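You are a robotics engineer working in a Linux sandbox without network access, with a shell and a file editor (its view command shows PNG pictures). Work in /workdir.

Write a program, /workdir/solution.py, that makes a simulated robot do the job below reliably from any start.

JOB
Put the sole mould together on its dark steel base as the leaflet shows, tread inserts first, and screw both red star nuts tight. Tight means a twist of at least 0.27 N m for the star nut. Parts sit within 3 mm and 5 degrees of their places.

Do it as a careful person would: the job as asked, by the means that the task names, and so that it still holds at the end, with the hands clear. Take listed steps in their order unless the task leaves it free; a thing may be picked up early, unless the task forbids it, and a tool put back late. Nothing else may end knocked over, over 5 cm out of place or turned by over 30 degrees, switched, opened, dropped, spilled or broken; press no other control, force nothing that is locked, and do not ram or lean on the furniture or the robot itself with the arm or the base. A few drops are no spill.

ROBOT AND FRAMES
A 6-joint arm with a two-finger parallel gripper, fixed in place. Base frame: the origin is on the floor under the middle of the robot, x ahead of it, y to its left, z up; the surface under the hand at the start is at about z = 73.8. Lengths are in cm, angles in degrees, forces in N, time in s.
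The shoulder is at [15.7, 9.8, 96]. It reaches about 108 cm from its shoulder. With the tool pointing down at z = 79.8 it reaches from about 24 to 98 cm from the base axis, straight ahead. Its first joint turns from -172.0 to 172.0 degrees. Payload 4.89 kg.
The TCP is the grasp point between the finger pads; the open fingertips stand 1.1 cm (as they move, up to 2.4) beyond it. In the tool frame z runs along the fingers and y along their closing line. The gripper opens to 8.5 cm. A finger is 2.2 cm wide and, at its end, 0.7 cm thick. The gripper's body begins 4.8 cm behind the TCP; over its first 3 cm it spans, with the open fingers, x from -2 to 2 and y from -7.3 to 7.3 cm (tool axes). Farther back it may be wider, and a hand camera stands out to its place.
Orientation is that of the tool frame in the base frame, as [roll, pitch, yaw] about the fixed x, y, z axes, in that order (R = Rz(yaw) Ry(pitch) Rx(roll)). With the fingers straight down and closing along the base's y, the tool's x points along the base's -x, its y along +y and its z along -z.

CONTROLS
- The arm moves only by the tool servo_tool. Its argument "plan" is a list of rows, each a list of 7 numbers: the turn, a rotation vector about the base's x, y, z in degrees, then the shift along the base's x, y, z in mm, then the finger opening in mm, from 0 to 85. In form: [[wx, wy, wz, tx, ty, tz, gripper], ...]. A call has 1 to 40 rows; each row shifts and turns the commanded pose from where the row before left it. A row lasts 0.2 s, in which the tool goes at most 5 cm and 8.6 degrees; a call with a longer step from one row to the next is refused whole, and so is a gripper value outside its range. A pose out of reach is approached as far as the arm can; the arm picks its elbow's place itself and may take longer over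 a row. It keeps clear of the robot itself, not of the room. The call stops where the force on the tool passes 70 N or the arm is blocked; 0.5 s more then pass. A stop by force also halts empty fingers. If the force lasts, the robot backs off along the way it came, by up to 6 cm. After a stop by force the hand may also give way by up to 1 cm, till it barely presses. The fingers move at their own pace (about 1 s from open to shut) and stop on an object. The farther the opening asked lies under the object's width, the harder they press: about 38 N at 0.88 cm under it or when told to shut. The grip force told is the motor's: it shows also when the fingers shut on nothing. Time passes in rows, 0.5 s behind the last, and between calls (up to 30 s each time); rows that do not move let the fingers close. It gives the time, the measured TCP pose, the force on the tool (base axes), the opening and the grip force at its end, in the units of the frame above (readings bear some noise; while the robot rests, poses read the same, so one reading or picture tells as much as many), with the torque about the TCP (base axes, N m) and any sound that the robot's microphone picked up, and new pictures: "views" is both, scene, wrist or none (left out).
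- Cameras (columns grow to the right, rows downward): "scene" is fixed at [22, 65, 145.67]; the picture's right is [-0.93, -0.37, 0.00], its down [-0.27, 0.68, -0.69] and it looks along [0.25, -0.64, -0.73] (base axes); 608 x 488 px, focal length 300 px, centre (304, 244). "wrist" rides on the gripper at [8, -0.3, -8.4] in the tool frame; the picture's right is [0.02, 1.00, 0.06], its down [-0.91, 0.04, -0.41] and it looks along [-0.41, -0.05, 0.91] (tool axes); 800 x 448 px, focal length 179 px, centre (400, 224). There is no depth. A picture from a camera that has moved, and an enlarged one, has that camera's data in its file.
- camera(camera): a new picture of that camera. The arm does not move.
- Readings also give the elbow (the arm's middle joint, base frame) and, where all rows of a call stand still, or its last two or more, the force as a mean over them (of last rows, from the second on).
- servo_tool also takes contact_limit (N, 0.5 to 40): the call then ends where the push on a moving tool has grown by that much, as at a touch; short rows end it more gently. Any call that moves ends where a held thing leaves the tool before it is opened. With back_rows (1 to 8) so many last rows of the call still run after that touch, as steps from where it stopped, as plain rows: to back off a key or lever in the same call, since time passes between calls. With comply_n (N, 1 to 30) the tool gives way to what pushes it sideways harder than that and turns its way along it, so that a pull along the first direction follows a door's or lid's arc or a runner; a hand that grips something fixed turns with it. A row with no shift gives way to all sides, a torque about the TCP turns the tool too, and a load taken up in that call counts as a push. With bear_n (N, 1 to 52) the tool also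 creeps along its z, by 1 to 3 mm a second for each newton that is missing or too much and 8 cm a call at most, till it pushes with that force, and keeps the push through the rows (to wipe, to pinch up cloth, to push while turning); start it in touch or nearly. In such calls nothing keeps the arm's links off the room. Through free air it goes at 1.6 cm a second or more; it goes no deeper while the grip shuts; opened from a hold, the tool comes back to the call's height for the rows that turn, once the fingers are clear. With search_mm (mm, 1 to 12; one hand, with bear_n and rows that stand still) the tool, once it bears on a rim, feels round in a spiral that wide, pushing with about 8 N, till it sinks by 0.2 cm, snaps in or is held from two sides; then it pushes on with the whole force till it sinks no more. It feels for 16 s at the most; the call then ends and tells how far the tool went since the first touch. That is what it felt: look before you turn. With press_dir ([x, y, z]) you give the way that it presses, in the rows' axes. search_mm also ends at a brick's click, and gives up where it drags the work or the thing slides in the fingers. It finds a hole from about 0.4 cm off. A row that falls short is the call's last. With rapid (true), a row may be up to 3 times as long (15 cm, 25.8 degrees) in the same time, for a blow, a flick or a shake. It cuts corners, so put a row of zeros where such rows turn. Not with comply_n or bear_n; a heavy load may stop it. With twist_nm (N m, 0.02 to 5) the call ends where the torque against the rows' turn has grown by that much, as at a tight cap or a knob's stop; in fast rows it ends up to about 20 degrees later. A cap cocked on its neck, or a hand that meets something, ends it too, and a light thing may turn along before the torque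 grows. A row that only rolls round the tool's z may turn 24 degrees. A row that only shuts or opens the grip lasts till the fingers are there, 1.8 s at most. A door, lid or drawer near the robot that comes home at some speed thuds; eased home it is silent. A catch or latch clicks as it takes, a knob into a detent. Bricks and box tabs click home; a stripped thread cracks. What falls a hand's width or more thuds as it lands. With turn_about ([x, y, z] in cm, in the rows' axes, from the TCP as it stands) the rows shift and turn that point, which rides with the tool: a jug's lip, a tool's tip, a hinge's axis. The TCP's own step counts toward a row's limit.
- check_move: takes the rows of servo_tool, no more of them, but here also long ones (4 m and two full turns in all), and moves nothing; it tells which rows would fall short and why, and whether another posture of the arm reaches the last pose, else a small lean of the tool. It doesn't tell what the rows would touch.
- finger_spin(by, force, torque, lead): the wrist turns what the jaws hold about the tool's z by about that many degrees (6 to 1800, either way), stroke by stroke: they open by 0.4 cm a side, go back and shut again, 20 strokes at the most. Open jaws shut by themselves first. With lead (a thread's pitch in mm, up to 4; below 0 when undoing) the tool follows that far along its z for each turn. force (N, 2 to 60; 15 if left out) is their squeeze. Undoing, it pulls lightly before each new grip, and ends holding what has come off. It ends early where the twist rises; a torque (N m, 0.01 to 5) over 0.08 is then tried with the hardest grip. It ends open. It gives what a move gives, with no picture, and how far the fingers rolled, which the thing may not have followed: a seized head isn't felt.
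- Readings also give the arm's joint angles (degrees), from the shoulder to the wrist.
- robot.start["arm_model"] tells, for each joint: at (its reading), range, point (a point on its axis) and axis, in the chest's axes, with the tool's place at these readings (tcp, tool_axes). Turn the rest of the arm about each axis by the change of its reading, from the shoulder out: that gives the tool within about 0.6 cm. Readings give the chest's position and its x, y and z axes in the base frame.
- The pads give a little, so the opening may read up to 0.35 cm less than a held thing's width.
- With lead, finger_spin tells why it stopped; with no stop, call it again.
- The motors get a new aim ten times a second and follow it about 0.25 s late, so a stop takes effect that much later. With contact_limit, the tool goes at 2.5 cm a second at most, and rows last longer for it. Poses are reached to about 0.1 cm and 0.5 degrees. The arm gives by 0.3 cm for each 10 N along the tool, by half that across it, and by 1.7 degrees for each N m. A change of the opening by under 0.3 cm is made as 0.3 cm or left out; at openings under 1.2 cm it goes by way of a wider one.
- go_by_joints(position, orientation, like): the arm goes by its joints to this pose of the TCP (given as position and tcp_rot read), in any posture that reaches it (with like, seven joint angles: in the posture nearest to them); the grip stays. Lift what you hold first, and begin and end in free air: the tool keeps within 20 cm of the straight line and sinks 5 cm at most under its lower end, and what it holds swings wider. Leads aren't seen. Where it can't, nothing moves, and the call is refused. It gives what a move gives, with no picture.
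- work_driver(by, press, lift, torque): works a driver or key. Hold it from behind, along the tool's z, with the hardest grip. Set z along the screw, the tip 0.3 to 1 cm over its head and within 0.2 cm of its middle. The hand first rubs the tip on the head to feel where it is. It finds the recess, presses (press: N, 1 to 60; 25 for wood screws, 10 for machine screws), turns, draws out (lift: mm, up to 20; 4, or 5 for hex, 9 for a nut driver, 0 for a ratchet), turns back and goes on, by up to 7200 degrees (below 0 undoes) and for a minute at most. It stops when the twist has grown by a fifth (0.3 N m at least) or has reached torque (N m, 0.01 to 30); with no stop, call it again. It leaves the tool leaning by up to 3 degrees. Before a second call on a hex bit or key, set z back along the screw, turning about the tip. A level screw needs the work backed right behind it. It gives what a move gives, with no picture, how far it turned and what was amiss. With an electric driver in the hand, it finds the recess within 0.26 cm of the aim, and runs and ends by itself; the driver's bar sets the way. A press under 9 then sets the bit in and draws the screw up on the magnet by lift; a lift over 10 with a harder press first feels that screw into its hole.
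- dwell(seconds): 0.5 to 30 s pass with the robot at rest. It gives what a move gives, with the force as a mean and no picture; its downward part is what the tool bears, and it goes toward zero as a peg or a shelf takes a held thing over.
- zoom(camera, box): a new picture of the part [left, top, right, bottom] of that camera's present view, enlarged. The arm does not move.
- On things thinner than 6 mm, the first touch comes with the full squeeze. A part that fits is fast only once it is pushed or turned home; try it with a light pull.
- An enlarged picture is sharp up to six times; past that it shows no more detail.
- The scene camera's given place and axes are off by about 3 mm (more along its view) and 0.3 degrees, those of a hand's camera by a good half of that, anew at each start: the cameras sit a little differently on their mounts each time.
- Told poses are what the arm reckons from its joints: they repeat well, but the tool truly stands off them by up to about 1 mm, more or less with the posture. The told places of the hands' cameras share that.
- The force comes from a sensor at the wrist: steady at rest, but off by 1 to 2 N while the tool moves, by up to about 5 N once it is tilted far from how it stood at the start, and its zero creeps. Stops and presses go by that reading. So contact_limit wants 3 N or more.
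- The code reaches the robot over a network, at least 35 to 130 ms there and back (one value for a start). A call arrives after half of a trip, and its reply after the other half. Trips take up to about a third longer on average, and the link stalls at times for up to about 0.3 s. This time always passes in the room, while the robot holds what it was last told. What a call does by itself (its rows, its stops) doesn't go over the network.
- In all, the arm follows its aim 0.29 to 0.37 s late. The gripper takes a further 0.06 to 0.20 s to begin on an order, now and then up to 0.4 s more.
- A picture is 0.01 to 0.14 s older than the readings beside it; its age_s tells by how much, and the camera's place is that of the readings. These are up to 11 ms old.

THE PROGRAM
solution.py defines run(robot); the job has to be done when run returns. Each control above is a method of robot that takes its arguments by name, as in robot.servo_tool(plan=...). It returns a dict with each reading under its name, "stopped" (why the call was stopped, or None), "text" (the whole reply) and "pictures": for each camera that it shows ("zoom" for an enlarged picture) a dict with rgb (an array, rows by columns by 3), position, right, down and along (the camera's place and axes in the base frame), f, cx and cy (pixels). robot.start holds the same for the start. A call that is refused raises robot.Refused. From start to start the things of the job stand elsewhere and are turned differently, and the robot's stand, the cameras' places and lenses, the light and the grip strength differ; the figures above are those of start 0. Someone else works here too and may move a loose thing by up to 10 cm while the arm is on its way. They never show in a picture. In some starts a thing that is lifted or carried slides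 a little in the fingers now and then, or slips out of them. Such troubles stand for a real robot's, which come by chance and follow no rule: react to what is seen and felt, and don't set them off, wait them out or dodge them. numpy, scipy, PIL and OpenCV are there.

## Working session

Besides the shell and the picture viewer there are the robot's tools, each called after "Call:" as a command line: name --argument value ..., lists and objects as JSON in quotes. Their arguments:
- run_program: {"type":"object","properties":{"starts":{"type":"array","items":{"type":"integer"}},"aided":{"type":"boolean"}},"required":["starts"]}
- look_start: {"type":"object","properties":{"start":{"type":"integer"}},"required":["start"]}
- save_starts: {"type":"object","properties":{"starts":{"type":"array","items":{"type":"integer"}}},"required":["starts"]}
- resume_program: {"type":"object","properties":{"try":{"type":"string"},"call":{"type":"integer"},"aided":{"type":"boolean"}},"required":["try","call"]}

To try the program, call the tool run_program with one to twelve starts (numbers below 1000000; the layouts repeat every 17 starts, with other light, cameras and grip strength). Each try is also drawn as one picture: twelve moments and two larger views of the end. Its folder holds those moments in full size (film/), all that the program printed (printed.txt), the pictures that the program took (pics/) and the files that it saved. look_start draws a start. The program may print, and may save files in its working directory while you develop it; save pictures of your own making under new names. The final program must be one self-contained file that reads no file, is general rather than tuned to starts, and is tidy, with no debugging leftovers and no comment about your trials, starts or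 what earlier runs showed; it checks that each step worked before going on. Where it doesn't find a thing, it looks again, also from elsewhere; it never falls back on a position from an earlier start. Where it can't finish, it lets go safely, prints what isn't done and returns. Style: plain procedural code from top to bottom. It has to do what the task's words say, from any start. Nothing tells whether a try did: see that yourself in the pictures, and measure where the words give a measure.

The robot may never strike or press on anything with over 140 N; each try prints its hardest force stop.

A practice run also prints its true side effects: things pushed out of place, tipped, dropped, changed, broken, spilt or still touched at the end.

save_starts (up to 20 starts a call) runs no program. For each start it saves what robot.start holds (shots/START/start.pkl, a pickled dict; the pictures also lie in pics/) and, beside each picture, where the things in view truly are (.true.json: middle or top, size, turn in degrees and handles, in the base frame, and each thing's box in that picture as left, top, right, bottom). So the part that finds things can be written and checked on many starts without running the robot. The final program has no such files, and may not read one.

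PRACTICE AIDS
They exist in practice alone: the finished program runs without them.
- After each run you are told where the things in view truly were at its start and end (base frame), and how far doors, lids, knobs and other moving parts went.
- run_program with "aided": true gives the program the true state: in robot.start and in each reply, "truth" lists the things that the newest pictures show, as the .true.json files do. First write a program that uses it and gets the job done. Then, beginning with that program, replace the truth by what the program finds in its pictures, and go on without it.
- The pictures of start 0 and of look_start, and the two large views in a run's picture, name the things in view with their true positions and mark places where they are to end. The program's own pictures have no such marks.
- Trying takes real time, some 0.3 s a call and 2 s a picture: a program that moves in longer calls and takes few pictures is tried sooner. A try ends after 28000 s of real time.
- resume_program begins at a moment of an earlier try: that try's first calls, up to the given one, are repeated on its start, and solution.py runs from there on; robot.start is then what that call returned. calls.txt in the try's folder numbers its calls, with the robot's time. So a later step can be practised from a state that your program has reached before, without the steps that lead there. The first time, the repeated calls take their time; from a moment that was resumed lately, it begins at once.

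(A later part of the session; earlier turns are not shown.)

```bash
cd /workdir && cat src/50_plan.py src/60_look.py
```

```text
# ---------------------------------------------------------------- planning

def handling(depth, floor, drop, face, places=((0, 0, 90, 0),), hover=0):
    """How a part is handled.

    It slides by depth into its seat, where the fingers have room down to floor (in its
    own z), and is let go between hover and drop above it. It is gripped within the heights
    face, at one of the places (x, y, heading of the closing line, cost).
    """
    return Record(depth=depth, floor=floor, drop=drop, face=face, places=places, hover=hover)


HANDLING = {
    "heel insert": handling(7, 0, 2, (0, 9), [(-48, 0, 90, 0), (-54, 0, 0, 3)]),
    "waist insert": handling(7, 0, 2, (0, 9), [(4, 15.5, 0, 0), (4, -15.5, 0, 0), (-3, 0, 90, 3)]),
    "toe insert": handling(7, 0, 2, (0, 9), [(48, 0, 90, 0), (58, 0, 0, 3)]),
    "size slug": handling(9, 9, 5, (0, 13)),
    "guide pin": handling(18, 18, 5, (30, 48)),
    "orange wall": handling(32, 9, 6, (0, 14), [(-15, 40, 90, 0), (-45, 40, 90, 5), (40, 40, 90, 5)]),
    "green wall": handling(32, 9, 6, (0, 14), [(-4, -40, 90, 0), (-45, -40, 90, 5), (27, -40, 90, 3)]),
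    "top plate": handling(26, 8, 1, (8, 24), [(0, 0, 90, 0), (0, 0, 0, 3)]),
    "vent pin": handling(8, 8, 4.5, (8, 19), hover=1.5),
    "sprue bush": handling(21, 21, 10, (21, 32), hover=1.5),
    "collar": handling(18, 0, 5, (0, 9), hover=2.5),
    "star nut": handling(9, 0, 1, (9, 21), [(0, 0, 0, 0), (0, 0, 90, 4)]),
}
FLAT_KINDS = ("heel insert", "waist insert", "toe insert", "orange wall", "green wall", "top plate", "collar")
LEANS = (0, -10, 10, -20, 20, -30, 30, -37, 37, -45, 45, -53, 53)
TIP_GRID = corners([range(-16, 17, 2), [0], range(-14, 13)])


def box_points(boxes, step):
    points = []
    for box in boxes:
        grid = corners([np.linspace(a, b, int((b - a) / step) + 2) for a, b in box])
        points.append(grid[((grid == grid.min(0)) | (grid == grid.max(0))).any(1)])
    return np.vstack(points)


HAND = box_points([((-20, 20), (-73, 73), (-78, -48)), ((-40, 40), (-45, 45), (-150, -68)),
                   ((30, 112), (-32, 32), (-122, -70)), ((-72, -38), (-35, 35), (-130, -73)),
                   ((-45, 45), (-45, 45), (-290, -130))], 20)
KNUCKLE = box_points([[(-45, 45)] * 3], 25)


@lru_cache
def finger_points(width):
    boxes = finger_boxes(width)
    return np.vstack([box_points(boxes[::4], 4), box_points(boxes, 9)])


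def arm_points(T):
    """Points on the hand, without its fingers, and on the wrist."""
    return np.vstack([apply(T, HAND)] + [KNUCKLE + p for p in np.linspace(*forearm_end(T), 3)])


def obstacles(*without):
    """The relief without some things, widened by a tight, a safe and a wide margin."""
    heights = relief([t for t in bench.things if not any(t is w for w in without)])
    discs = [cv2.getStructuringElement(cv2.MORPH_ELLIPSE, (n, n)) for n in (3, 9, 25)]
    tight, safe, wide = (cv2.dilate(heights, disc) for disc in discs)
    return Record(tight=tight, safe=safe, wide=wide)


def free_space(room):
    """A map of how far each place on the table is from the nearest obstacle."""
    return cv2.distanceTransform((room.tight < bench.level + 1).astype(np.uint8), cv2.DIST_L2, 5)


def headroom(heights, points):
    return (points[:, 2] - ground_at(heights, points)).min()


def stance(T, width, room):
    """The cost of gripping or letting go at a tool pose, and how far each finger may open."""
    twist = abs(wrap(heading(T[:, 1]) - 90 - first_joint(T)))
    lean = 180 - tilt_of(T)
    if (lean < 55 and twist < 160 - lean and reachable(T) and reachable(raised(T, 30))
            and headroom(room.wide, arm_points(T)) > 3):
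        for gap, heights, cost in ((6, room.safe, 0), (3, room.safe, 1), (3, room.tight, 3),
                                   (1.6, room.tight, 6)):
            openings = round(width), min(85, round(width + 2 * gap))
            if all(headroom(heights, apply(T, finger_points(w))) > 0 for w in openings):
                return cost + twist / 120 + lean / 10, gap
    return np.inf, 0


def pad_place(frame, turned, face, bottom, ending, most):
    """Where the fingertips best stand to grip the stretch face on the z axis of a frame.

    They stay above the height bottom. ending is the frame's pose once the part is put down,
    over a floor at 0. Gives the cost, the tips' middle, and the fall at the end (up to most).
    """
    line = apply(frame, np.arange(face[0] + 0.5, face[1])[:, None] * UP)
    tips = line.mean(0) + apply(turned, TIP_GRID)
    on_pad = (line - tips[:, None]) @ turned[:3, :3]
    covered = ((abs(on_pad[..., 0]) < 11) & (on_pad[..., 2] < 0)).sum(1)
    ends = tips[:, None] + np.outer((-11, 11), turned[:3, 0])
    drop = np.maximum(0, 1 - apply(ending @ inverse(frame), ends)[..., 2].min(1))
    cost = 30 / (covered + 0.1) + 0.3 * drop + 0.05 * length(tips - line.mean(0))
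    cost[(covered < 4) | (drop > most) | (ends[..., 2].min(1) < bottom + 1.1)] = np.inf
    return cost.min(), tips[cost.argmin()], drop[cost.argmin()]


def grip_places(form, how):
    """Where a part can be gripped: (frame with y along the closing line, width, heights, cost)."""
    tier = next(t for t in form.tiers if t.low <= np.mean(how.face) <= t.high)
    places = []
    for x, y, line, cost in how.places:
        place = pose(x, y, 0, line - 90)
        rim = apply(inverse(place), tier.points)
        across = rim[abs(rim[:, 0]) <= 11, 1]
        places.append((place @ pose(y=(across.min() + across.max()) / 2), np.ptp(across), how.face, cost))
    if form.period <= 60:
        height = form.points[:, 2].max()
        places.append((pose(0, 0, height / 2, 90, roll=-90), height, (-4, 4), 6))
    return places


def grips(part, ending, how):
    """The ways to grip a part that is to be put down at the pose ending; the cheapest first."""
    form = part.shape
    bottom = bench.level + floor_of(part)
    ways = []
    for spin, (place, width, face, cost) in product(range(0, 360, form.period or 15), grip_places(form, how)):
        start = part.pose @ pose(yaw=spin)
        frame = start @ place
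        slope = np.degrees(np.arcsin(np.clip(frame[2, 1], -1, 1)))
        if abs(slope) > (40 if form.period else 8) or abs((ending @ place)[2, 1]) > 0.14:
            continue
        for side, lean in product((-1, 1), LEANS):
            turned = (pose(yaw=heading(frame[:, 1]) - 90 * side, roll=slope * side * (abs(slope) > 3))
                      @ tool(0, 0, 0, lean=lean))
            if tilt_of(ending @ inverse(start) @ turned) < 125:
                continue
            pad_cost, tip, drop = pad_place(frame, turned, face, bottom, ending @ place, how.drop)
            slides = (0,) if form.period or lean and not place[2, 1] else (0, -7, 7, -9, 9)
            for slide, lift in product(slides, (0, 2) if pad_cost < 5 else (0,)):
                T = pose(*tip + lift * UP) @ turned @ pose(slide, 0, -fingertip(width))
                ways.append(Record(cost=cost + pad_cost + lift + abs(slide) + (abs(lean) + abs(slope)) / 10,
                                   pick=T, start=start, hold=inverse(T) @ start, width=width,
                                   drop=max(0, drop - lift * (tilt_of(start) < 45))))
    return sorted((way for way in ways if way.cost < np.inf), key=lambda way: way.cost)


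def plan_move(part, target, *without):
    """The cheapest way to take the part to one of the target's poses, or None."""
    if part.kind == "size slug" and target.how.depth and tilt_of(part.pose) > 45:
        return None    # it is first stood on the table, to see that its number is on top
    room = obstacles(part, *without)
    ending = raised(target.poses[0], -target.floor)
    best = Record(cost=np.inf)
    endings = {}
    for way in grips(part, ending, target.how):
        if way.cost >= best.cost:
            break
        if target.screwed and tilt_of(way.hold) < 177:
            continue
        pick_cost, way.gap = stance(way.pick, way.width, room)
        way.cost += pick_cost
        if way.cost < best.cost:
            key = tuple(way.hold.round(1).flat)
            if key not in endings:
                tools = [raised(goal @ inverse(way.hold), way.drop) for goal in target.poses]
                endings[key] = min((*stance(T, way.width, room), i) for i, T in enumerate(tools))
            end_cost, way.end_gap, i = endings[key]
            way.cost, way.goal, way.target = way.cost + end_cost, target.poses[i], target
            best = min(best, way, key=lambda w: w.cost)
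    return best if best.cost < np.inf else None


def seat_target(kind, seat):
    period, how = SHAPES[kind].period, HANDLING[kind]
    return Record(poses=[seat @ pose(yaw=yaw) for yaw in range(0, 360, period or 15)],
                  floor=seat[2, 3] + how.floor, how=how, screwed=kind == "star nut")


def table_target(part, poses):
    how = Record(**{**vars(HANDLING[part.kind]), "depth": 0, "drop": 3, "hover": 0})
    return Record(poses=poses, floor=bench.level, how=how, screwed=False)


def free_spots(part):
    """Three free places on the table near the base, as poses that face away from the arm."""
    spots = apply(bench.base.pose, corners([range(-400, 401, 20), range(-200, 61, 20), [-BASE_HEIGHT]]))
    merits = (np.minimum(ground_at(free_space(obstacles(part)), spots), part.shape.radius + 95)
              - 0.15 * abs(length((spots - SHOULDER)[:, :2]) - 560))
    for _ in range(3):
        spot = spots[np.argmax(merits)]
        merits[length(spots - spot) < 70] = -np.inf
        yield pose(*spot, first_joint(tool(*spot)))


def stages(part, seat, spot):
    """The seat, then the ways to lie at a spot from which it is one move away, then two..."""
    unused = [[spot @ pose(yaw=yaw) @ lying(part.kind, rest) for yaw in range(0, 360, 30)]
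              for rest in part.shape.rests]
    if seat is None:
        yield from (table_target(part, poses) for poses in unused)
        return
    targets = [seat_target(part.kind, seat)]
    for target in targets:
        yield target
        for poses in unused:
            useful = [T for T in poses if plan_move(put(part, T), target, part)]
            if useful:
                targets.append(table_target(part, useful))
                poses.clear()


def plan_drag(part):
    """Where the shut fingers can press on a flat part, and the shift that frees it; or None."""
    room = obstacles(part)
    space, points = free_space(room), apply(part.pose, part.shape.points)
    tools = [tool(*centre(part)[:2], points[:, 2].max(), yaw, lean) @ pose(11 * np.sign(lean), 0, -fingertip(0))
             for lean, yaw in product(LEANS, range(0, 360, 8))]
    costs = np.array([stance(T, 0, room)[0] for T in tools])
    tools = [tools[i] for i in np.argsort(costs)[:30] if costs[i] < np.inf]
    shifts = []
    for shift in np.vstack([at_height(circle(r), 0) for r in (35, 70, 110)]):
        gaps = [ground_at(space, points + share * shift).min() for share in np.linspace(0, 1, 12)]
        if min(gaps[1:]) > min(gaps[0] - 0.5, 8) and min(gaps[3:]) > 0:
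            merit = min(gaps[-1], 50) - 0.3 * length(centre(part) + shift - centre(bench.base))
            shifts.append((merit, shift))
    for (_, shift), T in product(sorted(shifts, key=lambda s: -s[0]), tools):
        if all(stance(pose(*share * shift) @ T, 0, room)[0] < np.inf for share in (1, 0.7, 0.4)):
            return T, shift
    return None


def lies_over(upper, lower):
    """Whether some of one thing is straight above the other."""
    overlap = any(hidden(apply(a.pose, a.shape.points), centre(a) + far * UP, [b]).any()
                  for a, b, far in ((upper, lower, -5000), (lower, upper, 5000)))
    return overlap and centre(upper)[2] > centre(lower)[2]


def first_plan(part, seat, *without):
    """The first move on the part's shortest way to its seat (None: aside), if there is one."""
    for spot in free_spots(part):
        for target in stages(part, seat, spot):
            way = plan_move(part, target, *without)
            if way:
                return way
    return None


def route(goal):
    """Poses that lead from the present one to the goal, over and round the obstacles."""
    room = obstacles(arm.held)
    fingers = np.vstack([finger_points(round(w)) for w in (opening(), arm.grip)])
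    if arm.held:
        fingers = np.vstack([fingers, apply(arm.hold, arm.held.shape.points)])
    routes = []
    for back in (0, 60, 120, 200):
        front = bench.leaflet.pose[0, 3] - back
        stops = [pose(min(0, front - T[0, 3])) @ T for T in (arm.aim, goal) if back]
        stops = [arm.aim, *stops, goal]
        height = bench.level
        for A, B in zip(stops, stops[1:]):
            for T in between(A, B, 15):
                low = apply(T, fingers)
                spare = min(headroom(room.wide, low) - 12, headroom(room.wide, arm_points(T)) - 5,
                            low[:, 2].min() - bench.level - 42)
                height = max(height, T[2, 3] - spare)
        stops = [within_reach(raised(T, max(0, height - T[2, 3]))) for T in stops]
        routes.append((height + 0.3 * back, stops + [goal]))
    return min(routes, key=lambda r: r[0])[1]


# ---------------------------------------------------------------- looking around

def travel(goal):
    if not move(*route(goal), step=32 if arm.held else 48, rest=3):
        raise Trouble("the arm was stopped on its way: " + arm.reply["stopped"])


def look_at(point, radius):
    """A scan of what lies within this radius of a point: a view, and the patch's corners."""
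    view = mask_leaflet(look(point + at_height(circle(radius), 0)))
    return Record(views=[view], low=point[:2] - radius, high=point[:2] + radius)


def find_base():
    """Find the base, and calibrate the camera on it from all sides."""
    _, points, directions, yaws = pattern("base", 0)
    for x, y in ((620, 0), (620, -180), (620, 180), (480, 0), (740, 0)):
        move(tool(x, y, 1070), rest=3)
        middle = np.array([x, y, 762])
        views = [look(middle + at_height(oblong(150, 300), 0))]
        guesses = []
        for z in range(748, 777, 7):
            plan = make_plan(views, z, middle[:2] - (220, 380), middle[:2] + (220, 380))
            guesses += [(share, pose(u, v, z, yaw))
                        for u, v, yaw, share in match(plan, points, directions, yaws)[:1]]
        share, T = max(guesses, key=lambda guess: guess[0], default=(0, None))
        if share > 0.85:
            break
    else:
        raise Trouble("the base was not found")
    base = fit(make_thing("base", T), views, (5, 5, 10, 0.01, 0.01, 5))
    for yaw, lean in ((120, 0), (40, 0), (0, -20), (0, 20), (-60, 0), (-150, 0)):
        x, y, z = base.pose[:3, 3]
        move(tool(x, y, z + 150, first_joint(tool(x, y, z)) + yaw + 12, lean) @ pose(-25), rest=3)
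        views.append(look(apply(base.pose, base.shape.points)))
    for span in (4, 1.5):
        base = fit(base, views, (9, 9, 10, 0.01, 0.01, 5), span=span, calibrate=True)
    if base.score < 0.5:
        raise Trouble("the camera could not be calibrated on the base")
    bench.base, bench.level = base, base.pose[2, 3] - BASE_HEIGHT
    print('base', base.score, base.pose[:3, 3], heading(base.pose[:, 0]), eye.error[:3, 3], turn_between(np.eye(4), eye.error))  #DBG


def survey(shift=0):
    """A scan of the whole table; shift moves the places from which it is seen."""
    views = []
    for bearing, radius in ((48, 430), (42, 770), (15, 770), (-15, 770), (-42, 770), (-48, 430), (0, 410)):
        radial = pose(*SHOULDER[:2], bench.level, bearing + 7 * shift) @ pose(radius + 35 * abs(shift))
        station = within_reach(radial @ tool(0, 0, 335, 0, -4))
        if bench.leaflet:
            travel(station)
        else:
            move(raised(arm.aim, station[2, 3] - arm.aim[2, 3]), station, step=48, rest=3)
        for ahead in (-90, 140):
            views.append(look(apply(radial, at_height(circle(1, n=4) * (125, 290) + (ahead, 0), 0))))
    bench.leaflet = bench.leaflet or find_leaflet(views[4:8])
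    if not bench.leaflet:
        raise Trouble("the leaflet, which the arm must keep clear of, was not found")
    dump_scan(Record(views=[mask_leaflet(view) for view in views], low=BENCH_LOW, high=BENCH_HIGH))  #DBG
    return Record(views=[mask_leaflet(view) for view in views], low=BENCH_LOW, high=BENCH_HIGH)


def look_from_two_sides(point, radius, height, turn=0):
    """A scan of a patch round a point, in two views from this height."""
    scans = []
    bearing = heading(point - SHOULDER)
    for side in (-1, 1):
        spot = pose(*point, bearing) @ pose(50) @ pose(yaw=turn) @ pose(0, side * 0.45 * height, height)
        station = within_reach(tool(*spot[:3, 3], bearing))
        points = np.vstack([apply(station, finger_points(85)), arm_points(station)])
        station = within_reach(raised(station, max(0, 25 - headroom(obstacles().wide, points))))
        travel(station)
        if arm.grip < 85:
            set_grip(85)
        scans.append(look_at(point, radius))
    scans[0].views += scans[1].views
    dump_scan(scans[0])  #DBG
    return scans[0]


def sightings(part, scan, floors, aslant=False):
    """What might be this part in a scan, also in or just above one of its seats; the best first."""
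    poses = [raised(seat, z) for seat in seats_of(part.kind) for z in range(0, HANDLING[part.kind].depth + 4, 4)]
    poses += [part.pose] + (guesses_aslant(part.kind, scan) if aslant else [])
    twins = [t for t in things_of(part.kind) if t is not part and (t.placed or t.score >= CLEAR)]
    return [found for found in candidates(part.kind, scan, floors, poses)
            if all(length(centre(found) - centre(t)) > 12 for t in twins)]


def examine(part):
    """Look closely at how a part lies."""
    radius = part.shape.radius
    scan = look_from_two_sides(centre(part), radius + 30, 100 + radius)
    for aslant in (False, True):
        found = sightings(part, scan, {0, max(0, round(floor_of(part)))}, aslant)
        if found and found[0].score >= SURE:
            break
    print('  examine', [(round(float(f.score)*100), round(tilt_of(f.pose)), round(float(floor_of(f)), 1)) for f in found[:3]]); shot('examine', scan.views, found[:1])  #DBG
    part.pose, part.score = (found[0].pose, found[0].score) if found else (part.pose, 0.0)


def recover(part):
    """Search ever more widely for a lost part, and check each find from close by."""
    spot = np.r_[centre(part)[:2], bench.level]
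    doubts, best = [], put(part, part.pose)
    for search in range(5):
        if search < 2:
            scan = look_from_two_sides(spot, part.shape.radius + 115, 230, 60 * search)
        else:
            scan = survey((1, -1, 0)[search - 2])
        review(scan)
        for guess in sightings(part, scan, [0] + RAISED_FLOORS, search < 2 and part.score < SURE):
            if len(doubts) < 3 * (search + 1) and all(distance_to(guess, T) > 10 for T in doubts):
                doubts.append(guess.pose)
                part.pose = guess.pose
                examine(part)
                if part.score >= CLEAR:
                    return
                best = max(best, put(part, part.pose), key=lambda t: t.score)
    part.pose, part.score = best.pose, best.score
    if part.score < SEEN:
        raise Trouble(f"a {part.kind} was not found")


def locate(kind, seat):
    """The loose part of this kind that is nearest to its seat; lost ones are looked for first."""
    if all(t.placed for t in bench.things if t.kind == kind):
        bench.things.append(make_thing(kind, seat))
    loose = sorted((t for t in bench.things if t.kind == kind and not t.placed),
                   key=lambda t: length(centre(t) - seat[:3, 3]))
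    for part in loose:
        unusual = part is loose[0] and (kind == "vent pin" or not stands_plainly(part))
        if part.score >= SEEN and (part.score < CLEAR or unusual):
            examine(part)
        if part.score < CLEAR:
            recover(part)
    return min(loose, key=lambda t: length(centre(t) - seat[:3, 3]))
```

```bash
cd /workdir && cat src/70_act.py src/80_run.py; cat build.py; cat lg.sh
```

```text
# ---------------------------------------------------------------- handling parts

PITCH = 1.5      # of the studs' thread
TORQUE = 0.42    # N m; a star nut is tight from 0.27 on


def grip(part, way):
    """Take a last look at the part, and close the fingers on it in the planned way."""
    width = min(85, way.width + 2 * way.gap)
    travel(within_reach(raised(way.pick, 60)))
    set_grip(max(width, 50))
    before = put(part, part.pose)
    scan = look_at(centre(part), part.shape.radius + 35)
    review(scan)
    shift = centre(part) - centre(before)
    print('  close look', round(part.score, 2), shift, turn_between(before.pose, part.pose)); shot('pick', scan.views, [part])  #DBG
    if part.score < min(0.65, before.score - 0.15) or distance_to(part, before.pose) > 4:
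        raise Trouble("it is no longer where it was")
    change = part.pose @ inverse(before.pose) if part.shape.period else pose(*shift)
    goal = change @ way.pick
    set_grip(width)
    settle(raised(goal, 22), 0.6)
    if not move(raised(arm.aim, -22), step=4, contact_limit=6) and arm.at[2, 3] > goal[2, 3] + 2:
        part.score = 0.0
        raise Trouble("the fingers met something on the way down")
    print('  at pick', (inverse(goal) @ arm.at)[:3, 3], turn_between(goal, arm.at), arm.reply['contact_force'])  #DBG
    set_grip(way.width - 10)
    print('  gripped', round(opening(), 1), 'of', round(way.width, 1), arm.reply['grip_force'], arm.reply['contact_force'])  #DBG
    if not holding() or opening() > way.width + 6:
        part.score = 0.0
        set_grip(width)
        raise Trouble("the fingers did not close on it")
    arm.held, arm.hold = part, pose(*(inverse(arm.at) @ goal)[:3, 3] * (1, 0, 1)) @ way.hold


def let_go(gap=3):
    arm.held.pose, arm.held = arm.at @ arm.hold, None
    set_grip(opening() + 2 * gap + 1)
    move(raised(arm.aim, 10), within_reach(raised(arm.aim, 50)), step=20, rest=3)


def check_hold():
    """See how the held part sits between the fingers."""
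    if not holding():
        raise Trouble("it slipped out of the fingers")
    part = put(arm.held, arm.at @ arm.hold)
    points = apply(part.pose, part.shape.points)
    view = look(points + 8 * unit(points - centre(part)))
    stray = (3, 0.5, 2, 0.5, 10, 3 if part.shape.period else 0.5)
    best = fit(part, [view], stray, frame=arm.at)
    if best.score < 0.75:
        tips = arm.at @ pose(z=fingertip(opening()) - 4)
        for x, z, pitch in product((-4, 0, 4), (-3, 0, 3, 6), (-30, -15, -6, 0, 6, 15, 30)):
            guess = put(part, tips @ pose(x, 0, z, 0, pitch) @ inverse(tips) @ part.pose)
            guess = fit(guess, [view], stray, frame=arm.at)
            guess.score -= 0.1
            best = max(best, guess, key=lambda thing: thing.score)
    print('  hold', round(best.score, 2), (centre(best) - centre(part)) @ arm.at[:3, :3], turn_between(part.pose, best.pose) @ arm.at[:3, :3], round(opening(), 1)); shot('hold', [view], [best])  #DBG
    if best.score < 0.3:
        raise Trouble("it is not seen between the fingers")
    arm.hold = inverse(arm.at) @ best.pose


def tool_for(goal):
    """The tool pose that puts the held part at the goal."""
    if not arm.held.shape.period:
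        goal = goal @ pose(yaw=turn_between(goal, arm.at @ arm.hold) @ goal[:3, 2])
    return goal @ inverse(arm.hold)


def lower_to(height):
    """Lower the tool gently to this height. False if the held part sticks before that."""
    move(raised(arm.aim, height - 0.5 - arm.at[2, 3]), step=2, contact_limit=7)
    print('  down', arm.at[:2, 3], round(arm.at[2, 3] - height, 1), arm.reply['contact_force'], arm.reply['ft_torque'], str(arm.reply['stopped'])[:40], arm.reply['time'])  #DBG
    if not holding():
        raise Trouble("it slipped out of the fingers")
    return arm.at[2, 3] < height + 1


def twist_in(height):
    """Turn a round part that sticks to and fro, until the tool gets down to this height."""
    axis, room = arm.aim @ arm.hold, obstacles(arm.held)
    for yaw in (25, -25, 45, -45):
        turned = axis @ pose(yaw=yaw) @ inverse(arm.hold)
        if stance(raised(turned, height - turned[2, 3]), opening(), room)[0] < np.inf:
            print('  twist', yaw)  #DBG
            move(raised(turned, arm.aim[2, 3] - turned[2, 3]), contact_limit=15)
            if lower_to(height):
                return True
    return False


def insert(way):
    """Lower the held part into its seat, or onto the table."""
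    target, depth = way.target, way.target.how.depth
    for attempt in range(4):
        check_hold()
        goal = tool_for(way.goal)
        tips = apply(goal, finger_points(round(way.width)))[:, 2].min()
        drop = max(way.drop, target.how.hover, target.floor + 1 - tips)
        askew = tilt_of(arm.hold) < 177 or abs(arm.hold[0, 3]) > 1.8
        if drop > target.how.drop + 2 or tilt_of(goal) < 120 or target.screwed and askew:
            raise Trouble("it has shifted too far in the fingers")
        rim, end = goal[2, 3] + depth, goal[2, 3] + drop
        if not depth:
            settle(raised(goal, drop + 7), 1)
            lower_to(end - 1)
            return
        settle(raised(goal, max(depth, drop) + 2.5), 0.3)
        print('  over', goal[:2, 3], (arm.at - goal)[:3, 3], turn_between(goal, arm.at), 'drop', round(drop, 1), arm.reply['contact_force'], arm.reply['time'])  #DBG
        if lower_to(end):
            return
        if arm.at[2, 3] > rim - 0.7 or target.screwed or attempt:
            bear(10, search_mm=2)
            print('  search', (arm.at - goal)[:3, 3], arm.reply['contact_force'], arm.reply['ft_torque'], arm.reply['time'], extra())  #DBG
            if target.screwed or lower_to(end):
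                return
        if not arm.held.shape.period and arm.at[2, 3] < rim and twist_in(end):
            return
        move(raised(arm.aim, rim + 10 - arm.at[2, 3]), step=6, rest=3)
    raise Trouble("it does not go into its seat")


def set_down(way):
    """After a mishap, put what is still held back where it was taken, and open the fingers."""
    print('  set down', holding(), opening(), arm.at[:3, 3], arm.reply['time'], CALLS[0])  #DBG
    arm.held.score = 0.0
    if holding() and move(*route(raised(way.pick, 35)), rest=3):
        miss = centre(put(arm.held, way.start)) - centre(put(arm.held, way.pick @ arm.hold))
        settle(pose(*miss[:2], 35) @ way.pick, 0.4)
    if holding():
        move(raised(arm.aim, bench.level - arm.aim[2, 3]), step=3, contact_limit=6)
    let_go()


def spin(angle, **options):
    """Screw the nut under the hand down by this angle. False if it stiffened before that."""
    while angle > 30:
        reply = note(arm.robot.finger_spin(by=min(angle, 1800), lead=PITCH, **options))
        print('  spin', arm.at[2, 3] - arm.aim[2, 3], reply['time'], opening(), reply['ft_torque'], extra())  #DBG
        arm.aim, arm.grip = arm.at.copy(), opening()
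        if reply["stopped"]:
            return False
        angle -= max(30, reply["fingers rolled"])
    return True


def check_place(part, goal):
    """See whether the part that was just let go lies at the goal; else look closer."""
    views = look_at(centre(put(part, goal)), part.shape.radius + 15).views
    guesses = [put(part, goal @ pose(yaw=yaw)) for yaw in range(0, 60 if part.kind == "star nut" else 1, 10)]
    fits = [fit(guess, views, (3, 3, 0.01, 0.01, 0.01, 5), neighbours(guess)) for guess in guesses]
    seen = max(fits, key=lambda thing: thing.score)
    print('  after', round(seen.score, 2), centre(seen) - centre(guesses[0]), turn_between(goal, seen.pose)); shot('after', views, [seen])  #DBG
    part.pose, part.score = seen.pose, seen.score
    if not is_at(part, goal):
        examine(part)


def carry(part, way):
    """Take the part to its target; a star nut is run down to a little short of its seat."""
    print(part.kind, 't', arm.reply['time'], 'calls', CALLS[0], 'at', centre(part), 'tilt', round(tilt_of(part.pose)), 'cost', round(way.cost, 1), 'pick', coordinates(way.pick), 'gaps', way.gap, way.end_gap, 'put', coordinates(way.goal @ inverse(way.hold)), 'depth', way.target.how.depth)  #DBG
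    grip(part, way)
    try:
        x, y, z = centre(part) - centre(put(part, way.goal))
        part_way_in = not part.shape.period and np.hypot(x, y) < 1.5 and 0 < z < way.target.how.depth
        if not (part_way_in and twist_in(arm.at[2, 3] - z + max(1, way.drop))):
            if not move(raised(arm.aim, 30), step=5, contact_limit=25):
                raise Trouble("it could not be lifted")
            print('  lifted', round(opening(), 1), arm.reply['contact_force'], arm.reply['ft_torque'])  #DBG
            arm_drop(part, route(raised(way.goal @ inverse(arm.hold), way.target.how.depth + 15)))  #DBG
            travel(raised(way.goal @ inverse(arm.hold), way.target.how.depth + 15))
            insert(way)
    except Trouble:
        set_down(way)
        raise
    if way.target.screwed:
        spin(360 * (way.target.how.depth - 2) / PITCH)
    let_go(min(3, way.end_gap))
    check_place(part, way.goal)


def drag(part, press, shift):
    """Slide a flat part along the table under the shut fingers."""
    print('drag', part.kind, 't', arm.reply['time'], 'calls', CALLS[0], centre(part), coordinates(press), shift)  #DBG
    part.drags += 1
    travel(raised(press, 25))
    set_grip(0)
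    part.score = 0.0
    move(raised(arm.aim, -30), step=4, contact_limit=5)
    if abs(arm.at[2, 3] - press[2, 3]) < 3:
        bear(20, shift)
        print('  dragged', (arm.at - press)[:3, 3], arm.reply['contact_force'], arm.reply['stopped'])  #DBG
        part.pose = pose(*shift) @ part.pose
    move(within_reach(raised(arm.aim, 40)), rest=3)


def move_on(part, seat, tries=3):
    """Make one move that brings the part nearer to its seat (None: aside), or that clears its way."""
    near = [t for t in neighbours(part) if t.kind in HANDLING and not t.placed]
    in_the_way = [t for t in near if lies_over(t, part)]
    if not in_the_way:
        way = first_plan(part, seat)
        flat = part.kind in FLAT_KINDS and tilt_of(part.pose) < 3 and floor_of(part) < 3
        awkward = not way or way.gap < 3 or part.shape.period and tilt_of(way.pick) < 168
        if flat and awkward and part.drags < 3:
            slide = plan_drag(part)
            if slide:
                return drag(part, *slide)
        if way:
            return carry(part, way)
        in_the_way = [t for t in near if first_plan(part, None, t)] + near
    if not in_the_way or not tries:
        raise Trouble("there is no room to grip it")
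    return move_on(in_the_way[0], None, tries - 1)


def install(kind, seat):
    """Get a part of this kind into its seat."""
    for _ in range(12):
        part = locate(kind, seat)
        if is_at(part, seat):
            part.placed = True
            part.pose = part.pose if kind == "star nut" else seat
            return
        try:
            move_on(part, seat)
        except Trouble as trouble:
            print(f"{kind}: {trouble}; trying again")
    raise Trouble(f"the {kind} could not be put in its seat")


def inspect(parts):
    """See whether these placed parts are still in their seats; any that is not is loose again."""
    scan = look_from_two_sides(bench.base.pose[:3, 3], 135, 150)
    for part in parts:
        seat = part.pose
        seen = fit(part, scan.views, (2, 2, 3, 0.1, 0.1, 2), neighbours(part))
        print('  inspect', part.kind, round(seen.score, 2), centre(seen) - centre(part))  #DBG
        if not is_at(seen, seat):
            examine(part)
            part.placed = is_at(part, seat)
    shot('inspect', scan.views, parts)  #DBG
    return all(part.placed for part in parts)


def placed_at(kind, seat):
    return [t for t in things_of(kind) if t.placed and distance_to(t, seat) < 20]


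def assemble(*kinds):
    """Install these kinds of parts in turn, and see that they have all stayed in their seats."""
    steps = [(kind, seat) for kind in kinds for seat in seats_of(kind)]
    for _ in range(3):
        for kind, seat in steps:
            if not placed_at(kind, seat):
                checkpoint()  #DBG
                install(kind, seat)
        if inspect([part for kind, seat in steps for part in placed_at(kind, seat)]):
            return
    raise Trouble("a part does not stay in its seat")


def tighten(seat):
    """Screw the star nut on this seat tight."""
    nut = min(things_of("star nut"), key=lambda t: distance_to(t, seat))
    turn = wrap(heading(nut.pose[:, 0]) - heading(seat[:3, 3]), 60) + heading(seat[:3, 3])
    over = tool(*seat[:2, 3], seat[2, 3] + 9 + fingertip(36), turn)
    travel(raised(over, 25))
    set_grip(50)
    settle(raised(over, 16), 0.3)
    if not move(raised(arm.aim, -16), step=4, contact_limit=8):
        raise Trouble("the fingers met something on the way down to a star nut")
    arm.held, arm.hold = nut, inverse(arm.at) @ nut.pose
    tight = not spin(3000, torque=TORQUE) and "torque asked" in arm.reply["stopped"]
    let_go()
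    check_place(nut, seat)
    return tight and is_at(nut, seat)


def tighten_both():
    """Tighten the nuts in turn, until each has also held the torque after the other."""
    results = []
    checkpoint()  #DBG
    for seat in seats_of("star nut") * 4:
        results.append(tighten(seat))
        if results[-3:] == [True] * 3:
            return
    raise Trouble("the star nuts do not come tight")


# ---------------------------------------------------------------- the job

TREAD = ("waist insert", "heel insert", "toe insert", "size slug")
LID = ("top plate", "vent pin", "sprue bush")


def prepare(robot):
    """Calibrate the camera, and find what is on the table."""
    picture = robot.start["pictures"]["wrist"]
    eye.mount, eye.error = inverse(arm.at) @ camera_pose(picture), np.eye(4)
    eye.f, eye.size = picture["f"], np.array(picture["rgb"].shape[1::-1])
    find_base()
    review(survey())
    dump_world()  #DBG


def withdraw():
    """Set down what may still be held, and take the hand clear of the work."""
    if arm.held:
        move(raised(arm.aim, bench.level - arm.aim[2, 3]), step=3, contact_limit=6)
        let_go()
    move(within_reach(raised(arm.aim, max(0, 950 - arm.aim[2, 3]))), rest=3)


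def run(robot):
    arm.robot = robot
    note(robot.start)
    arm.aim, arm.grip, arm.held = arm.at.copy(), 85.0, None
    bench.base, bench.leaflet, bench.things = None, None, []
    undone = ["tightening the nuts"]
    resume(robot)  #DBG
    try:
        prepare(robot)
        assemble(*TREAD, "guide pin")
        assemble(*TREAD, "guide pin", "orange wall", "green wall")
        assemble(*LID, "collar")
        assemble(*LID, "star nut")
        tighten_both()
        undone = []
        assemble(*LID, "star nut")
        print("The mould is assembled and both star nuts are tight.")
    except (Trouble, robot.Refused) as trouble:
        parts = [kind for kind in HANDLING if sum(t.placed for t in things_of(kind)) < SHAPES[kind].count]
        print(f"Stopped: {trouble}. Not done: {', '.join(parts + undone)}.")
    withdraw()
    finish()  #DBG

"""build.py            debug build;  build.py final  clean build;  build.py RUN STEP  resume build"""
import sys,glob,pickle,base64
s=''.join(open(f).read() for f in sorted(glob.glob('/workdir/src/*.py')))
if sys.argv[1:]==['final']: s=''.join(l for l in s.splitlines(True) if '#DBG' not in l)
else:
    s+=open('/workdir/dev/debug.py').read()
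    import os
    if os.environ.get('DROPS'): s+='DROPS=dict(%s)\n'%os.environ['DROPS']
    if len(sys.argv)>2:
        b=open(glob.glob(f'/workdir/runs/{sys.argv[1]}/state{sys.argv[2]}.pkl')[0],'rb').read(); s+='STATE=%r\n'%base64.b64encode(b); print('call',pickle.loads(b)['calls'])
open('/workdir/solution.py','w').write(s); compile(s,'solution.py','exec')
#!/bin/bash
# lg.sh RUN FROM_PATTERN NLINES [WIDTH]
sed -n "/$2/,\$p" runs/$1/log.txt | grep -v "at pick\|  lifted\|set down\|practice drop\|^world" | sed 's/; trying again//; s/stopped in row/row/; s/: the force on the tool//; s/  */ /g; s/\[ /[/g; s/ \]/]/g; s/ gaps . . / /; s/ depth.*//; s/ t [0-9.]* calls/ @/; s/^ scan \(c[0-9]*\).*/ \1/; s/; the commanded.*//' | python3 -c "
import sys,re
out=''
for l in sys.stdin:
    l=re.sub(r'\[[^\]]*\]',lambda m:re.sub(r'-?\d+\.\d*',lambda n:'%g'%(round(float(n[0]),1 if abs(float(n[0]))<20 else 0)+0),m[0]).replace(',',''),l)[:${4:-150}].rstrip()
    out+=l+('' if re.match(r' c\d+$',l) else '\n')
print('\n'.join(out.split('\n')[:$3]))"
```

```bash
cd /workdir && cat dev/off.py dev/ed.py dev/t24.py; ls dev
```

```text
import glob,pickle,time,sys,os
os.environ['OPENBLAS_NUM_THREADS']='1'
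for f in sorted(glob.glob('/workdir/src/*.py')): exec(compile(open(f).read(),f,'exec'))
exec(open('/workdir/dev/debug.py').read()); print=_print
np.set_printoptions(suppress=True,precision=2,linewidth=170)
NAMES={'toe tread insert':'toe insert','waist tread insert':'waist insert','heel tread insert':'heel insert','copper size slug':'size slug','green dotted mould wall':'green wall','orange dotted mould wall':'orange wall','mould top plate':'top plate','clamp collar':'collar','mould leaflet':'leaflet'}
def load(s):
    L=pickle.load(open(glob.glob(f'/workdir/runs/00[89]_start{s}/log.pkl')[0],'rb')); V={}; T=[]; eye.error=np.eye(4)
    for v in L:
        for t in v['truth'] or []:
            t['kind']=NAMES.get(t['name'],t['name']); t['c']=np.array(t['centre'])*10
            if not any(u['kind']==t['kind'] and length(u['c']-t['c'])<10 for u in T): T.append(t)
        if 'rgb' in v:
            arm.at=v['at']; arm.reply={'gripper_width':v['width']/10}; V.setdefault(v['name'],[]).append(make_view(v))
    return V,T
def save(n,im): cv2.imwrite('/workdir/pics/'+n+'.png',np.ascontiguousarray(im[...,::-1]))
def draw(view,things,others=()):
    im=view.rgb.copy()
    for t in things:
        P=model_edges(t,view,others)[0]
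        if len(P):
            for u in project(view,P): cv2.circle(im,tuple(np.round(u*16).astype(int)),12,(0,255,0),-1,cv2.LINE_AA,4)
    im[cv2.morphologyEx(view.free,cv2.MORPH_GRADIENT,np.ones((2,2)))>0]=(255,0,255)
    return im
def tile(ims,n):
    ims=ims+[0*ims[0]]*(-len(ims)%n); return np.vstack([np.hstack(ims[i:i+n]) for i in range(0,len(ims),n)])
def setup(s):
    V,T=load(s); B,eye.error=pickle.load(open('/workdir/dev/bases.pkl','rb'))[s]
    return V,T,put(make_thing('base',B),B,score=1)
import json
def truth(s):
    V,T=load(s)
    for f in glob.glob(f'/workdir/shots/{s}/pics/*.true.json')+glob.glob(f'/workdir/shots/{s+17}/pics/*.true.json')+glob.glob(f'/workdir/shots/{s+34}/pics/*.true.json'):
        for t in json.load(open(f))['things']:
            t['kind']=NAMES.get(t['name'],t['name']); t['c']=np.array(t['centre'])*10
            if not any(u['kind']==t['kind'] and length((u['c']-t['c'])[:2])<35 for u in T): t['far']=1; T.append(t)
    return T
def world(s):
    V,T,b=setup(s); bench.base=b; bench.level=b.pose[2,3]-24
    th,L=pickle.load(open('/workdir/dev/world%s.pkl'%'ab'[s>8],'rb'))[s]; bench.leaflet=make_thing('leaflet',L)
    bench.things=[put(make_thing(k,p),p,score=sc) for k,p,sc in th]
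    return [mask_leaflet(v) for v in V['survey']]
def crop(v,things,p,n,out=400):
    u=project(v,np.array([p],float))[0]; k=out/n
    w=Record(**vars(v)); M=np.array([[k,0,out/2-k*u[0]],[0,k,out/2-k*u[1]]]); w.rgb=cv2.warpAffine(v.rgb,M,(out,out),flags=cv2.INTER_CUBIC); w.free=cv2.warpAffine(v.free,M,(out,out)); w.f=v.f*k; w.centre=v.centre*k+M[:,2]
    return draw(w,things)
def unpack(d):
    d=dict(d); d['rgb']=cv2.imdecode(d['rgb'],1); d['free']=cv2.imdecode(d['free'],0); return Record(**d)
def state(run,step):
    st=pickle.load(open(f'/workdir/runs/{run}/state{step}.pkl','rb')); vars(eye).update(st['eye']); arm.aim,arm.grip=st['arm']; arm.at=arm.aim.copy(); arm.reply={'gripper_width':arm.grip/10}
    mk=lambda d: Record(**{'drags':0,**d},shape=SHAPES[d['kind']]); bench.level=st['level']; bench.base,bench.leaflet,*bench.things=map(mk,st['things'])
def getshot(run,n):
    d=pickle.load(open(glob.glob(f'/workdir/runs/{run}/d{n:03d}*.pkl')[0],'rb')); return unpack(d['view']),[make_thing(k,p) for k,p in d['things']],d
def surveyed(run,i=0):
    fs=sorted(glob.glob(f'/workdir/runs/{run}/survey*.pkl'),key=lambda f:int(f.split('survey')[-1][:-4]))
    return [unpack(d) for d in pickle.load(open(fs[i],'rb'))]
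def hsv(t,v):
    P=face_points(t); P=P[in_view(v,P)]; c=sample(v.rgb,project(v,P)); return np.median(cv2.cvtColor(c.astype(np.float32),cv2.COLOR_RGB2HSV)[:,0],0)
def getscan(run,c):
    state(run,'c%d'%c); d=pickle.load(open(f'/workdir/runs/{run}/statec{c}.pkl','rb')); return Record(views=[unpack(v) for v in d['views']],low=d['low'],high=d['high'],truth=d['truth'])
import glob
def rep(a,b,n=1):
    hits=[f for f in sorted(glob.glob('/workdir/src/*.py')) if a in open(f).read()]
    assert len(hits)>=1,('not found',a)
    assert n==0 or sum(open(f).read().count(a) for f in hits)==n,('count',a)
    for f in hits:
        s=open(f).read(); open(f,'w').write(s.replace(a,b))
def fn(name,text):
    import re
    for f in sorted(glob.glob('/workdir/src/*.py')):
        s=open(f).read(); m=re.search(r'^def %s\(.*?(?=^\S|\Z)'%name,s,re.S|re.M)
        if m:
            tail='\n\n' if m.end()==len(s) else '\n\n\n'
            open(f,'w').write(s[:m.start()]+(text.strip('\n')+tail if text else '')+s[m.end():]); return
    raise Exception('no '+name)
from off import *
def show(way): 
    print(way and ('cost %.1f'%way.cost,coordinates(way.pick),round(way.width),way.gap,coordinates(way.goal@inverse(way.hold)),way.target.how.depth))
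ims=[]
for a in sys.argv[1:]:
    run,c,kind=a.split(':'); kind=[k for k in SEATS if kind in k][0]
    sc=getscan(run,int(c)); P=min([t for t in bench.things if t.kind==kind and not t.placed],key=lambda t:length(centre(t)[:2]-(sc.low+sc.high)/2)); t0=time.time()
    F=sightings(P,sc,[0]+RAISED_FLOORS,True); print(a,round(time.time()-t0),[(round(float(f.score),2),round(tilt_of(f.pose)),round(floor_of(f))) for f in F[:1]+[f for f in F if distance_to(f,F[0].pose)>5][:3]])
    P.pose,P.score=F[0].pose,F[0].score; ims+=[crop(v,F[:1],centre(P),int(v.f/length(lens(v)[:3,3]-centre(P))*(2.4*P.shape.radius+50))) for v in sc.views]
    seat=[S for S in seats_of(kind) if not placed_at(kind,S)][0]; t0=time.time(); show(first_plan(P,seat)); print('  plan s',round(time.time()-t0),[(t.kind,centre(t).round().tolist()) for t in neighbours(P) if not t.placed])
save('t',tile(ims,4))
bases.pkl
cal1.py
cal2.py
cal3.py
cal4.py
cal5.py
cal6.py
canda.pkl
candb.pkl
d0.npy
debug.py
e1.py
e2.py
e3.py
e4.py
e5.py
e6.py
ed.py
mo.py
off.py
t1.py
t10.py
t11.py
t12.py
t13.py
t14.py
t15.py
t16.py
t17.py
t18.py
t19.py
t2.py
t20.py
t21.py
t22.py
t23.py
t24.py
t25.py
t3.py
t4.py
t5.py
t6.py
t7.py
t8.py
truth.pkl
vs.py
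vt.py
worlda.pkl
worldb.pkl
x0.npy
```

```bash
cd /workdir && cat dev/debug.py; cat dev/t25.py; ./lg.sh 021_start27 "base" 40
```

```text
import pickle, time, os, resource
np.set_printoptions(suppress=True, precision=2, linewidth=200)
CALLS=[0]; SHOTS=[0]; T0=[time.time(), time.process_time()]
DROP=[0]; TRUTH=[None]; DROPPED=[]; RNG=np.random.default_rng()
def arm_drop(part,goals):
    P=globals().get('DROPS',{})
    if not any(p is part for p in DROPPED) and RNG.random()<P.get(part.kind.split()[-1],P.get('all',0)):
        n=sum(len(between(A,B,32))-1 for A,B in zip([arm.aim]+goals,goals)); DROP[0]=int(RNG.integers(max(1,n//3),n+1)); print('   DROP',DROP[0],'of',n)
    DROPPED.append(part)
def snapshot():
    return dict(eye=vars(eye),arm=(arm.aim,arm.grip),calls=CALLS[0],level=bench.level,
        things=[{k:v for k,v in vars(t).items() if k!='shape'} for t in [bench.base,bench.leaflet,*bench.things]])
def dump_scan(scan):
    pickle.dump(dict(snapshot(),views=[pack(v) for v in scan.views],low=scan.low,high=scan.high,truth=TRUTH[0]),open('statec%d.pkl'%CALLS[0],'wb'))
    print('  scan c%d'%CALLS[0],(scan.low+scan.high)/2,'r',round((scan.high-scan.low)[0]/2))
class Counted:
    def __init__(s, r): s.r=r
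    def __getattr__(s, n):
        f=getattr(s.r,n)
        if n in('start','Refused'): return f
        def g(**k):
            assert time.time()-T0[0]<3000,'debug time limit'
            CALLS[0]+=1
            if DROP[0] and n=='servo_tool':
                i=min(DROP[0],len(k['plan'])-3,30); DROP[0]=0; w=min(85,opening()+7)
                f(plan=k['plan'][:i]+[p[:6]+[w] for p in k['plan'][i:i+3]]+[[0]*6+[w]]*2); CALLS[0]+=1
                r=f(plan=[[0]*6+[arm.grip]]); r['stopped']='practice drop'; arm.grip=max(arm.grip,10*r['gripper_width']-3) if 0 else arm.grip
            else: r=f(**k)
            if r.get('truth'): TRUTH[0]=r['truth']
            for line in r['text'].split('\n'):
                if 'sound' in line or 'thud' in line: print('   !!',CALLS[0],line[:200])
            if r.get('stopped') and 'contact_limit' not in k and 'bear_n' not in k and n=='servo_tool': print('   !! stopped',CALLS[0],r['stopped'])
            return r
        return g
def resume(robot):
    arm.robot=Counted(robot); T0[0]=time.time()
    if 'STATE' not in globals(): return 0
    import base64
    globals()['prepare']=lambda r: None
    st=pickle.loads(base64.b64decode(STATE)); vars(eye).update(st['eye']); arm.aim,arm.grip=st['arm']; CALLS[0]=st['calls']
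    mk=lambda d: Record(**{'drags':0,**d},shape=SHAPES[d['kind']])
    bench.level=st['level']; bench.base,bench.leaflet,*bench.things=map(mk,st['things'])
    if any(t.placed for t in things_of('top plate')):
        for k in list(SEATS)[:7]: SEATS[k]=[]
def checkpoint():
    done=sum(t.placed for t in bench.things); done=str(done)+'b'*os.path.exists('state%d.pkl'%done)
    pickle.dump(dict(done=done,eye=vars(eye),arm=(arm.aim,arm.grip),calls=CALLS[0],level=bench.level,
        things=[{k:v for k,v in vars(t).items() if k!='shape'} for t in [bench.base,bench.leaflet,*bench.things]]),open('state%s.pkl'%done,'wb'))
    print('== step',done,'calls',CALLS[0],'real %.0f cpu %.0f'%(time.time()-T0[0],time.process_time()-T0[1]),'MB',resource.getrusage(0).ru_maxrss//1000)
def extra():
    return [l for l in arm.reply['text'].split('\n') if l.split(':')[0] not in ('time','position','tcp_rot','contact_force','mean force','ft_torque','gripper_width','grip_force','joint angles','elbow','chest position','chest axes',"joints allow a turn about the tool's z of")]
def pack(view):
    d=dict(vars(view)); d['rgb']=cv2.imencode('.png',view.rgb)[1]; d['free']=cv2.imencode('.png',view.free)[1]; return d
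def dump_world():
    print('world',len(bench.things),'leaflet %.2f'%bench.leaflet.score,'missing',[k for k in LARGE_KINDS+SMALL_KINDS if len(things_of(k))<SHAPES[k].count],'odd',[(t.kind,round(tilt_of(t.pose)),round(floor_of(t))) for t in bench.things if tilt_of(t.pose)>3 or abs(floor_of(t))>2.5 and t.kind!='guide pin'],'min score %.2f'%min(t.score for t in bench.things))
def shot(name,views,things):
    for view in views:
        im=view.rgb.copy()
        for t in things:
            P=model_edges(t,view,[] if name=='hold' else neighbours(t))[0]
            if len(P):
                for u in project(view,P): cv2.circle(im,tuple(np.round(u*16).astype(int).tolist()),16,(0,255,0),-1,cv2.LINE_AA,4)
        im[cv2.morphologyEx(view.free,cv2.MORPH_GRADIENT,np.ones((2,2)))>0]=(255,0,255)
        n='d%03d_%s_%s'%(SHOTS[0],name,things[0].kind.replace(' ','') if things else 'none'); SHOTS[0]+=1
        cv2.putText(im,n,(8,22),0,.7,(255,255,0),2); cv2.imwrite(n+'.jpg',im[...,::-1])
        d=dict(vars(view)); d['rgb']=cv2.imencode('.png',view.rgb)[1]; d['free']=cv2.imencode('.png',view.free)[1]
        pickle.dump(dict(view=d,things=[(t.kind,t.pose) for t in things],error=eye.error,hold=arm.hold,width=opening()),open(n+'.pkl','wb'))
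LOG=[]; _print=print
def print(*a):
    line=' '.join(map(str,a)); open('log.txt','a').write(line+'\n')
    if (line.startswith(('Stopped','The mould','END')) or 'trying again' in line) and line not in LOG: _print(line[:110]); LOG.append(line)
def finish():
    print('END calls',CALLS[0],'real %.0f cpu %.0f'%(time.time()-T0[0],time.process_time()-T0[1]),'MB',resource.getrusage(0).ru_maxrss//1000)
from off import *
ims=[]
for run,c in [('021_start27',74),('021_start27',70)]:
  sc=getscan(run,c)
  for v in sc.views[:1]:
    for y in (42.6,-42.6):
        xs=np.arange(-20,20,.1); zs=np.arange(-25,20,.1); X,Z=np.meshgrid(xs,zs); P=apply(v.tool,np.c_[X.ravel(),np.full(X.size,y),Z.ravel()])
        im=sample(v.rgb,project(v,P).reshape(len(zs),-1)); im=(255*(im/255.)**.6).astype(np.uint8)
        for k in range(0,450,50): im[k,::4]=(255,0,0); im[::4,min(k,399)]=(255,0,0)
        im[250,::2]=im[::2,200][0]=(0,255,0); im[::2,200]=(0,255,0); ims.append(im)
save('t',tile(ims,4))
base 0.8088912504427913 [662 42 754] -87.2152946659369 [-2.5 -0.5 -2.2] [-0.2 0.3 -0.1]
 c35== step 0 calls 35 real 87 cpu 26 MB 271
drag waist insert @ 35 [879 509 735] [881 510 765 24 -20 0] [19.1 -108 0]
 c44 c48 examine [(98 0 -0.5) (98 0 -0.1) (77 180 -0.6)]
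drag waist insert @ 48 [873 570 734] [873 568 765 80 -30 0] [19.1 -108 0]
 c57 c61 examine [(98 0 0.2) (98 0 0.1) (78 180 -0.2)]
drag waist insert @ 61 [873 570 735] [873 568 765 80 -30 0] [19.1 -108 0]
 c70 c74 examine [(99 0 0) (98 0 -0.1) (79 180 0.1)]
waist insert: there is no room to grip it
waist insert: there is no room to grip it
waist insert: there is no room to grip it
waist insert: there is no room to grip it
waist insert: there is no room to grip it
waist insert: there is no room to grip it
waist insert: there is no room to grip it
waist insert: there is no room to grip it
waist insert: there is no room to grip it
Stopped: the waist insert could not be put in its seat. Not done: heel insert, waist insert, toe insert, size slug, guide pin, orange wall, green wall
END calls 75 real 421 cpu 282 MB 271
```

```bash
cd /workdir && sed -n 48,70p runs/021_start27/calls.txt | cut -c1-260; ls runs/021_start27 runs/021_start27/film
```

```text
48 106.0 s zoom
49 130.0 s servo_tool
50 132.1 s servo_tool
51 134.7 s servo_tool
52 136.4 s servo_tool
53 139.5 s servo_tool
54 141.6 s servo_tool
55 141.7 s zoom
56 144.0 s servo_tool
57 144.1 s zoom
58 147.6 s servo_tool
59 147.7 s zoom
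60 149.8 s servo_tool
61 149.9 s zoom
62 174.4 s servo_tool
63 176.6 s servo_tool
64 179.1 s servo_tool
65 180.9 s servo_tool
66 184.0 s servo_tool
67 186.1 s servo_tool
68 186.2 s zoom
69 188.5 s servo_tool
70 188.6 s zoom
runs/021_start27:
calls.txt
d000_examine_waistinsert.jpg
d000_examine_waistinsert.pkl
d001_examine_waistinsert.jpg
d001_examine_waistinsert.pkl
d002_examine_waistinsert.jpg
d002_examine_waistinsert.pkl
d003_examine_waistinsert.jpg
d003_examine_waistinsert.pkl
d004_examine_waistinsert.jpg
d004_examine_waistinsert.pkl
d005_examine_waistinsert.jpg
d005_examine_waistinsert.pkl
film
film.png
log.txt
pics
printed.txt
solution.py
state0.pkl
statec35.pkl
statec44.pkl
statec48.pkl
statec57.pkl
statec61.pkl
statec70.pkl
statec74.pkl

runs/021_start27/film:
00_0s.png
01_15s.png
02_21s.png
03_39s.png
04_52s.png
05_93s.png
06_100s.png
07_130s.png
08_148s.png
09_184s.png
10_194s.png
11_226s.png
```

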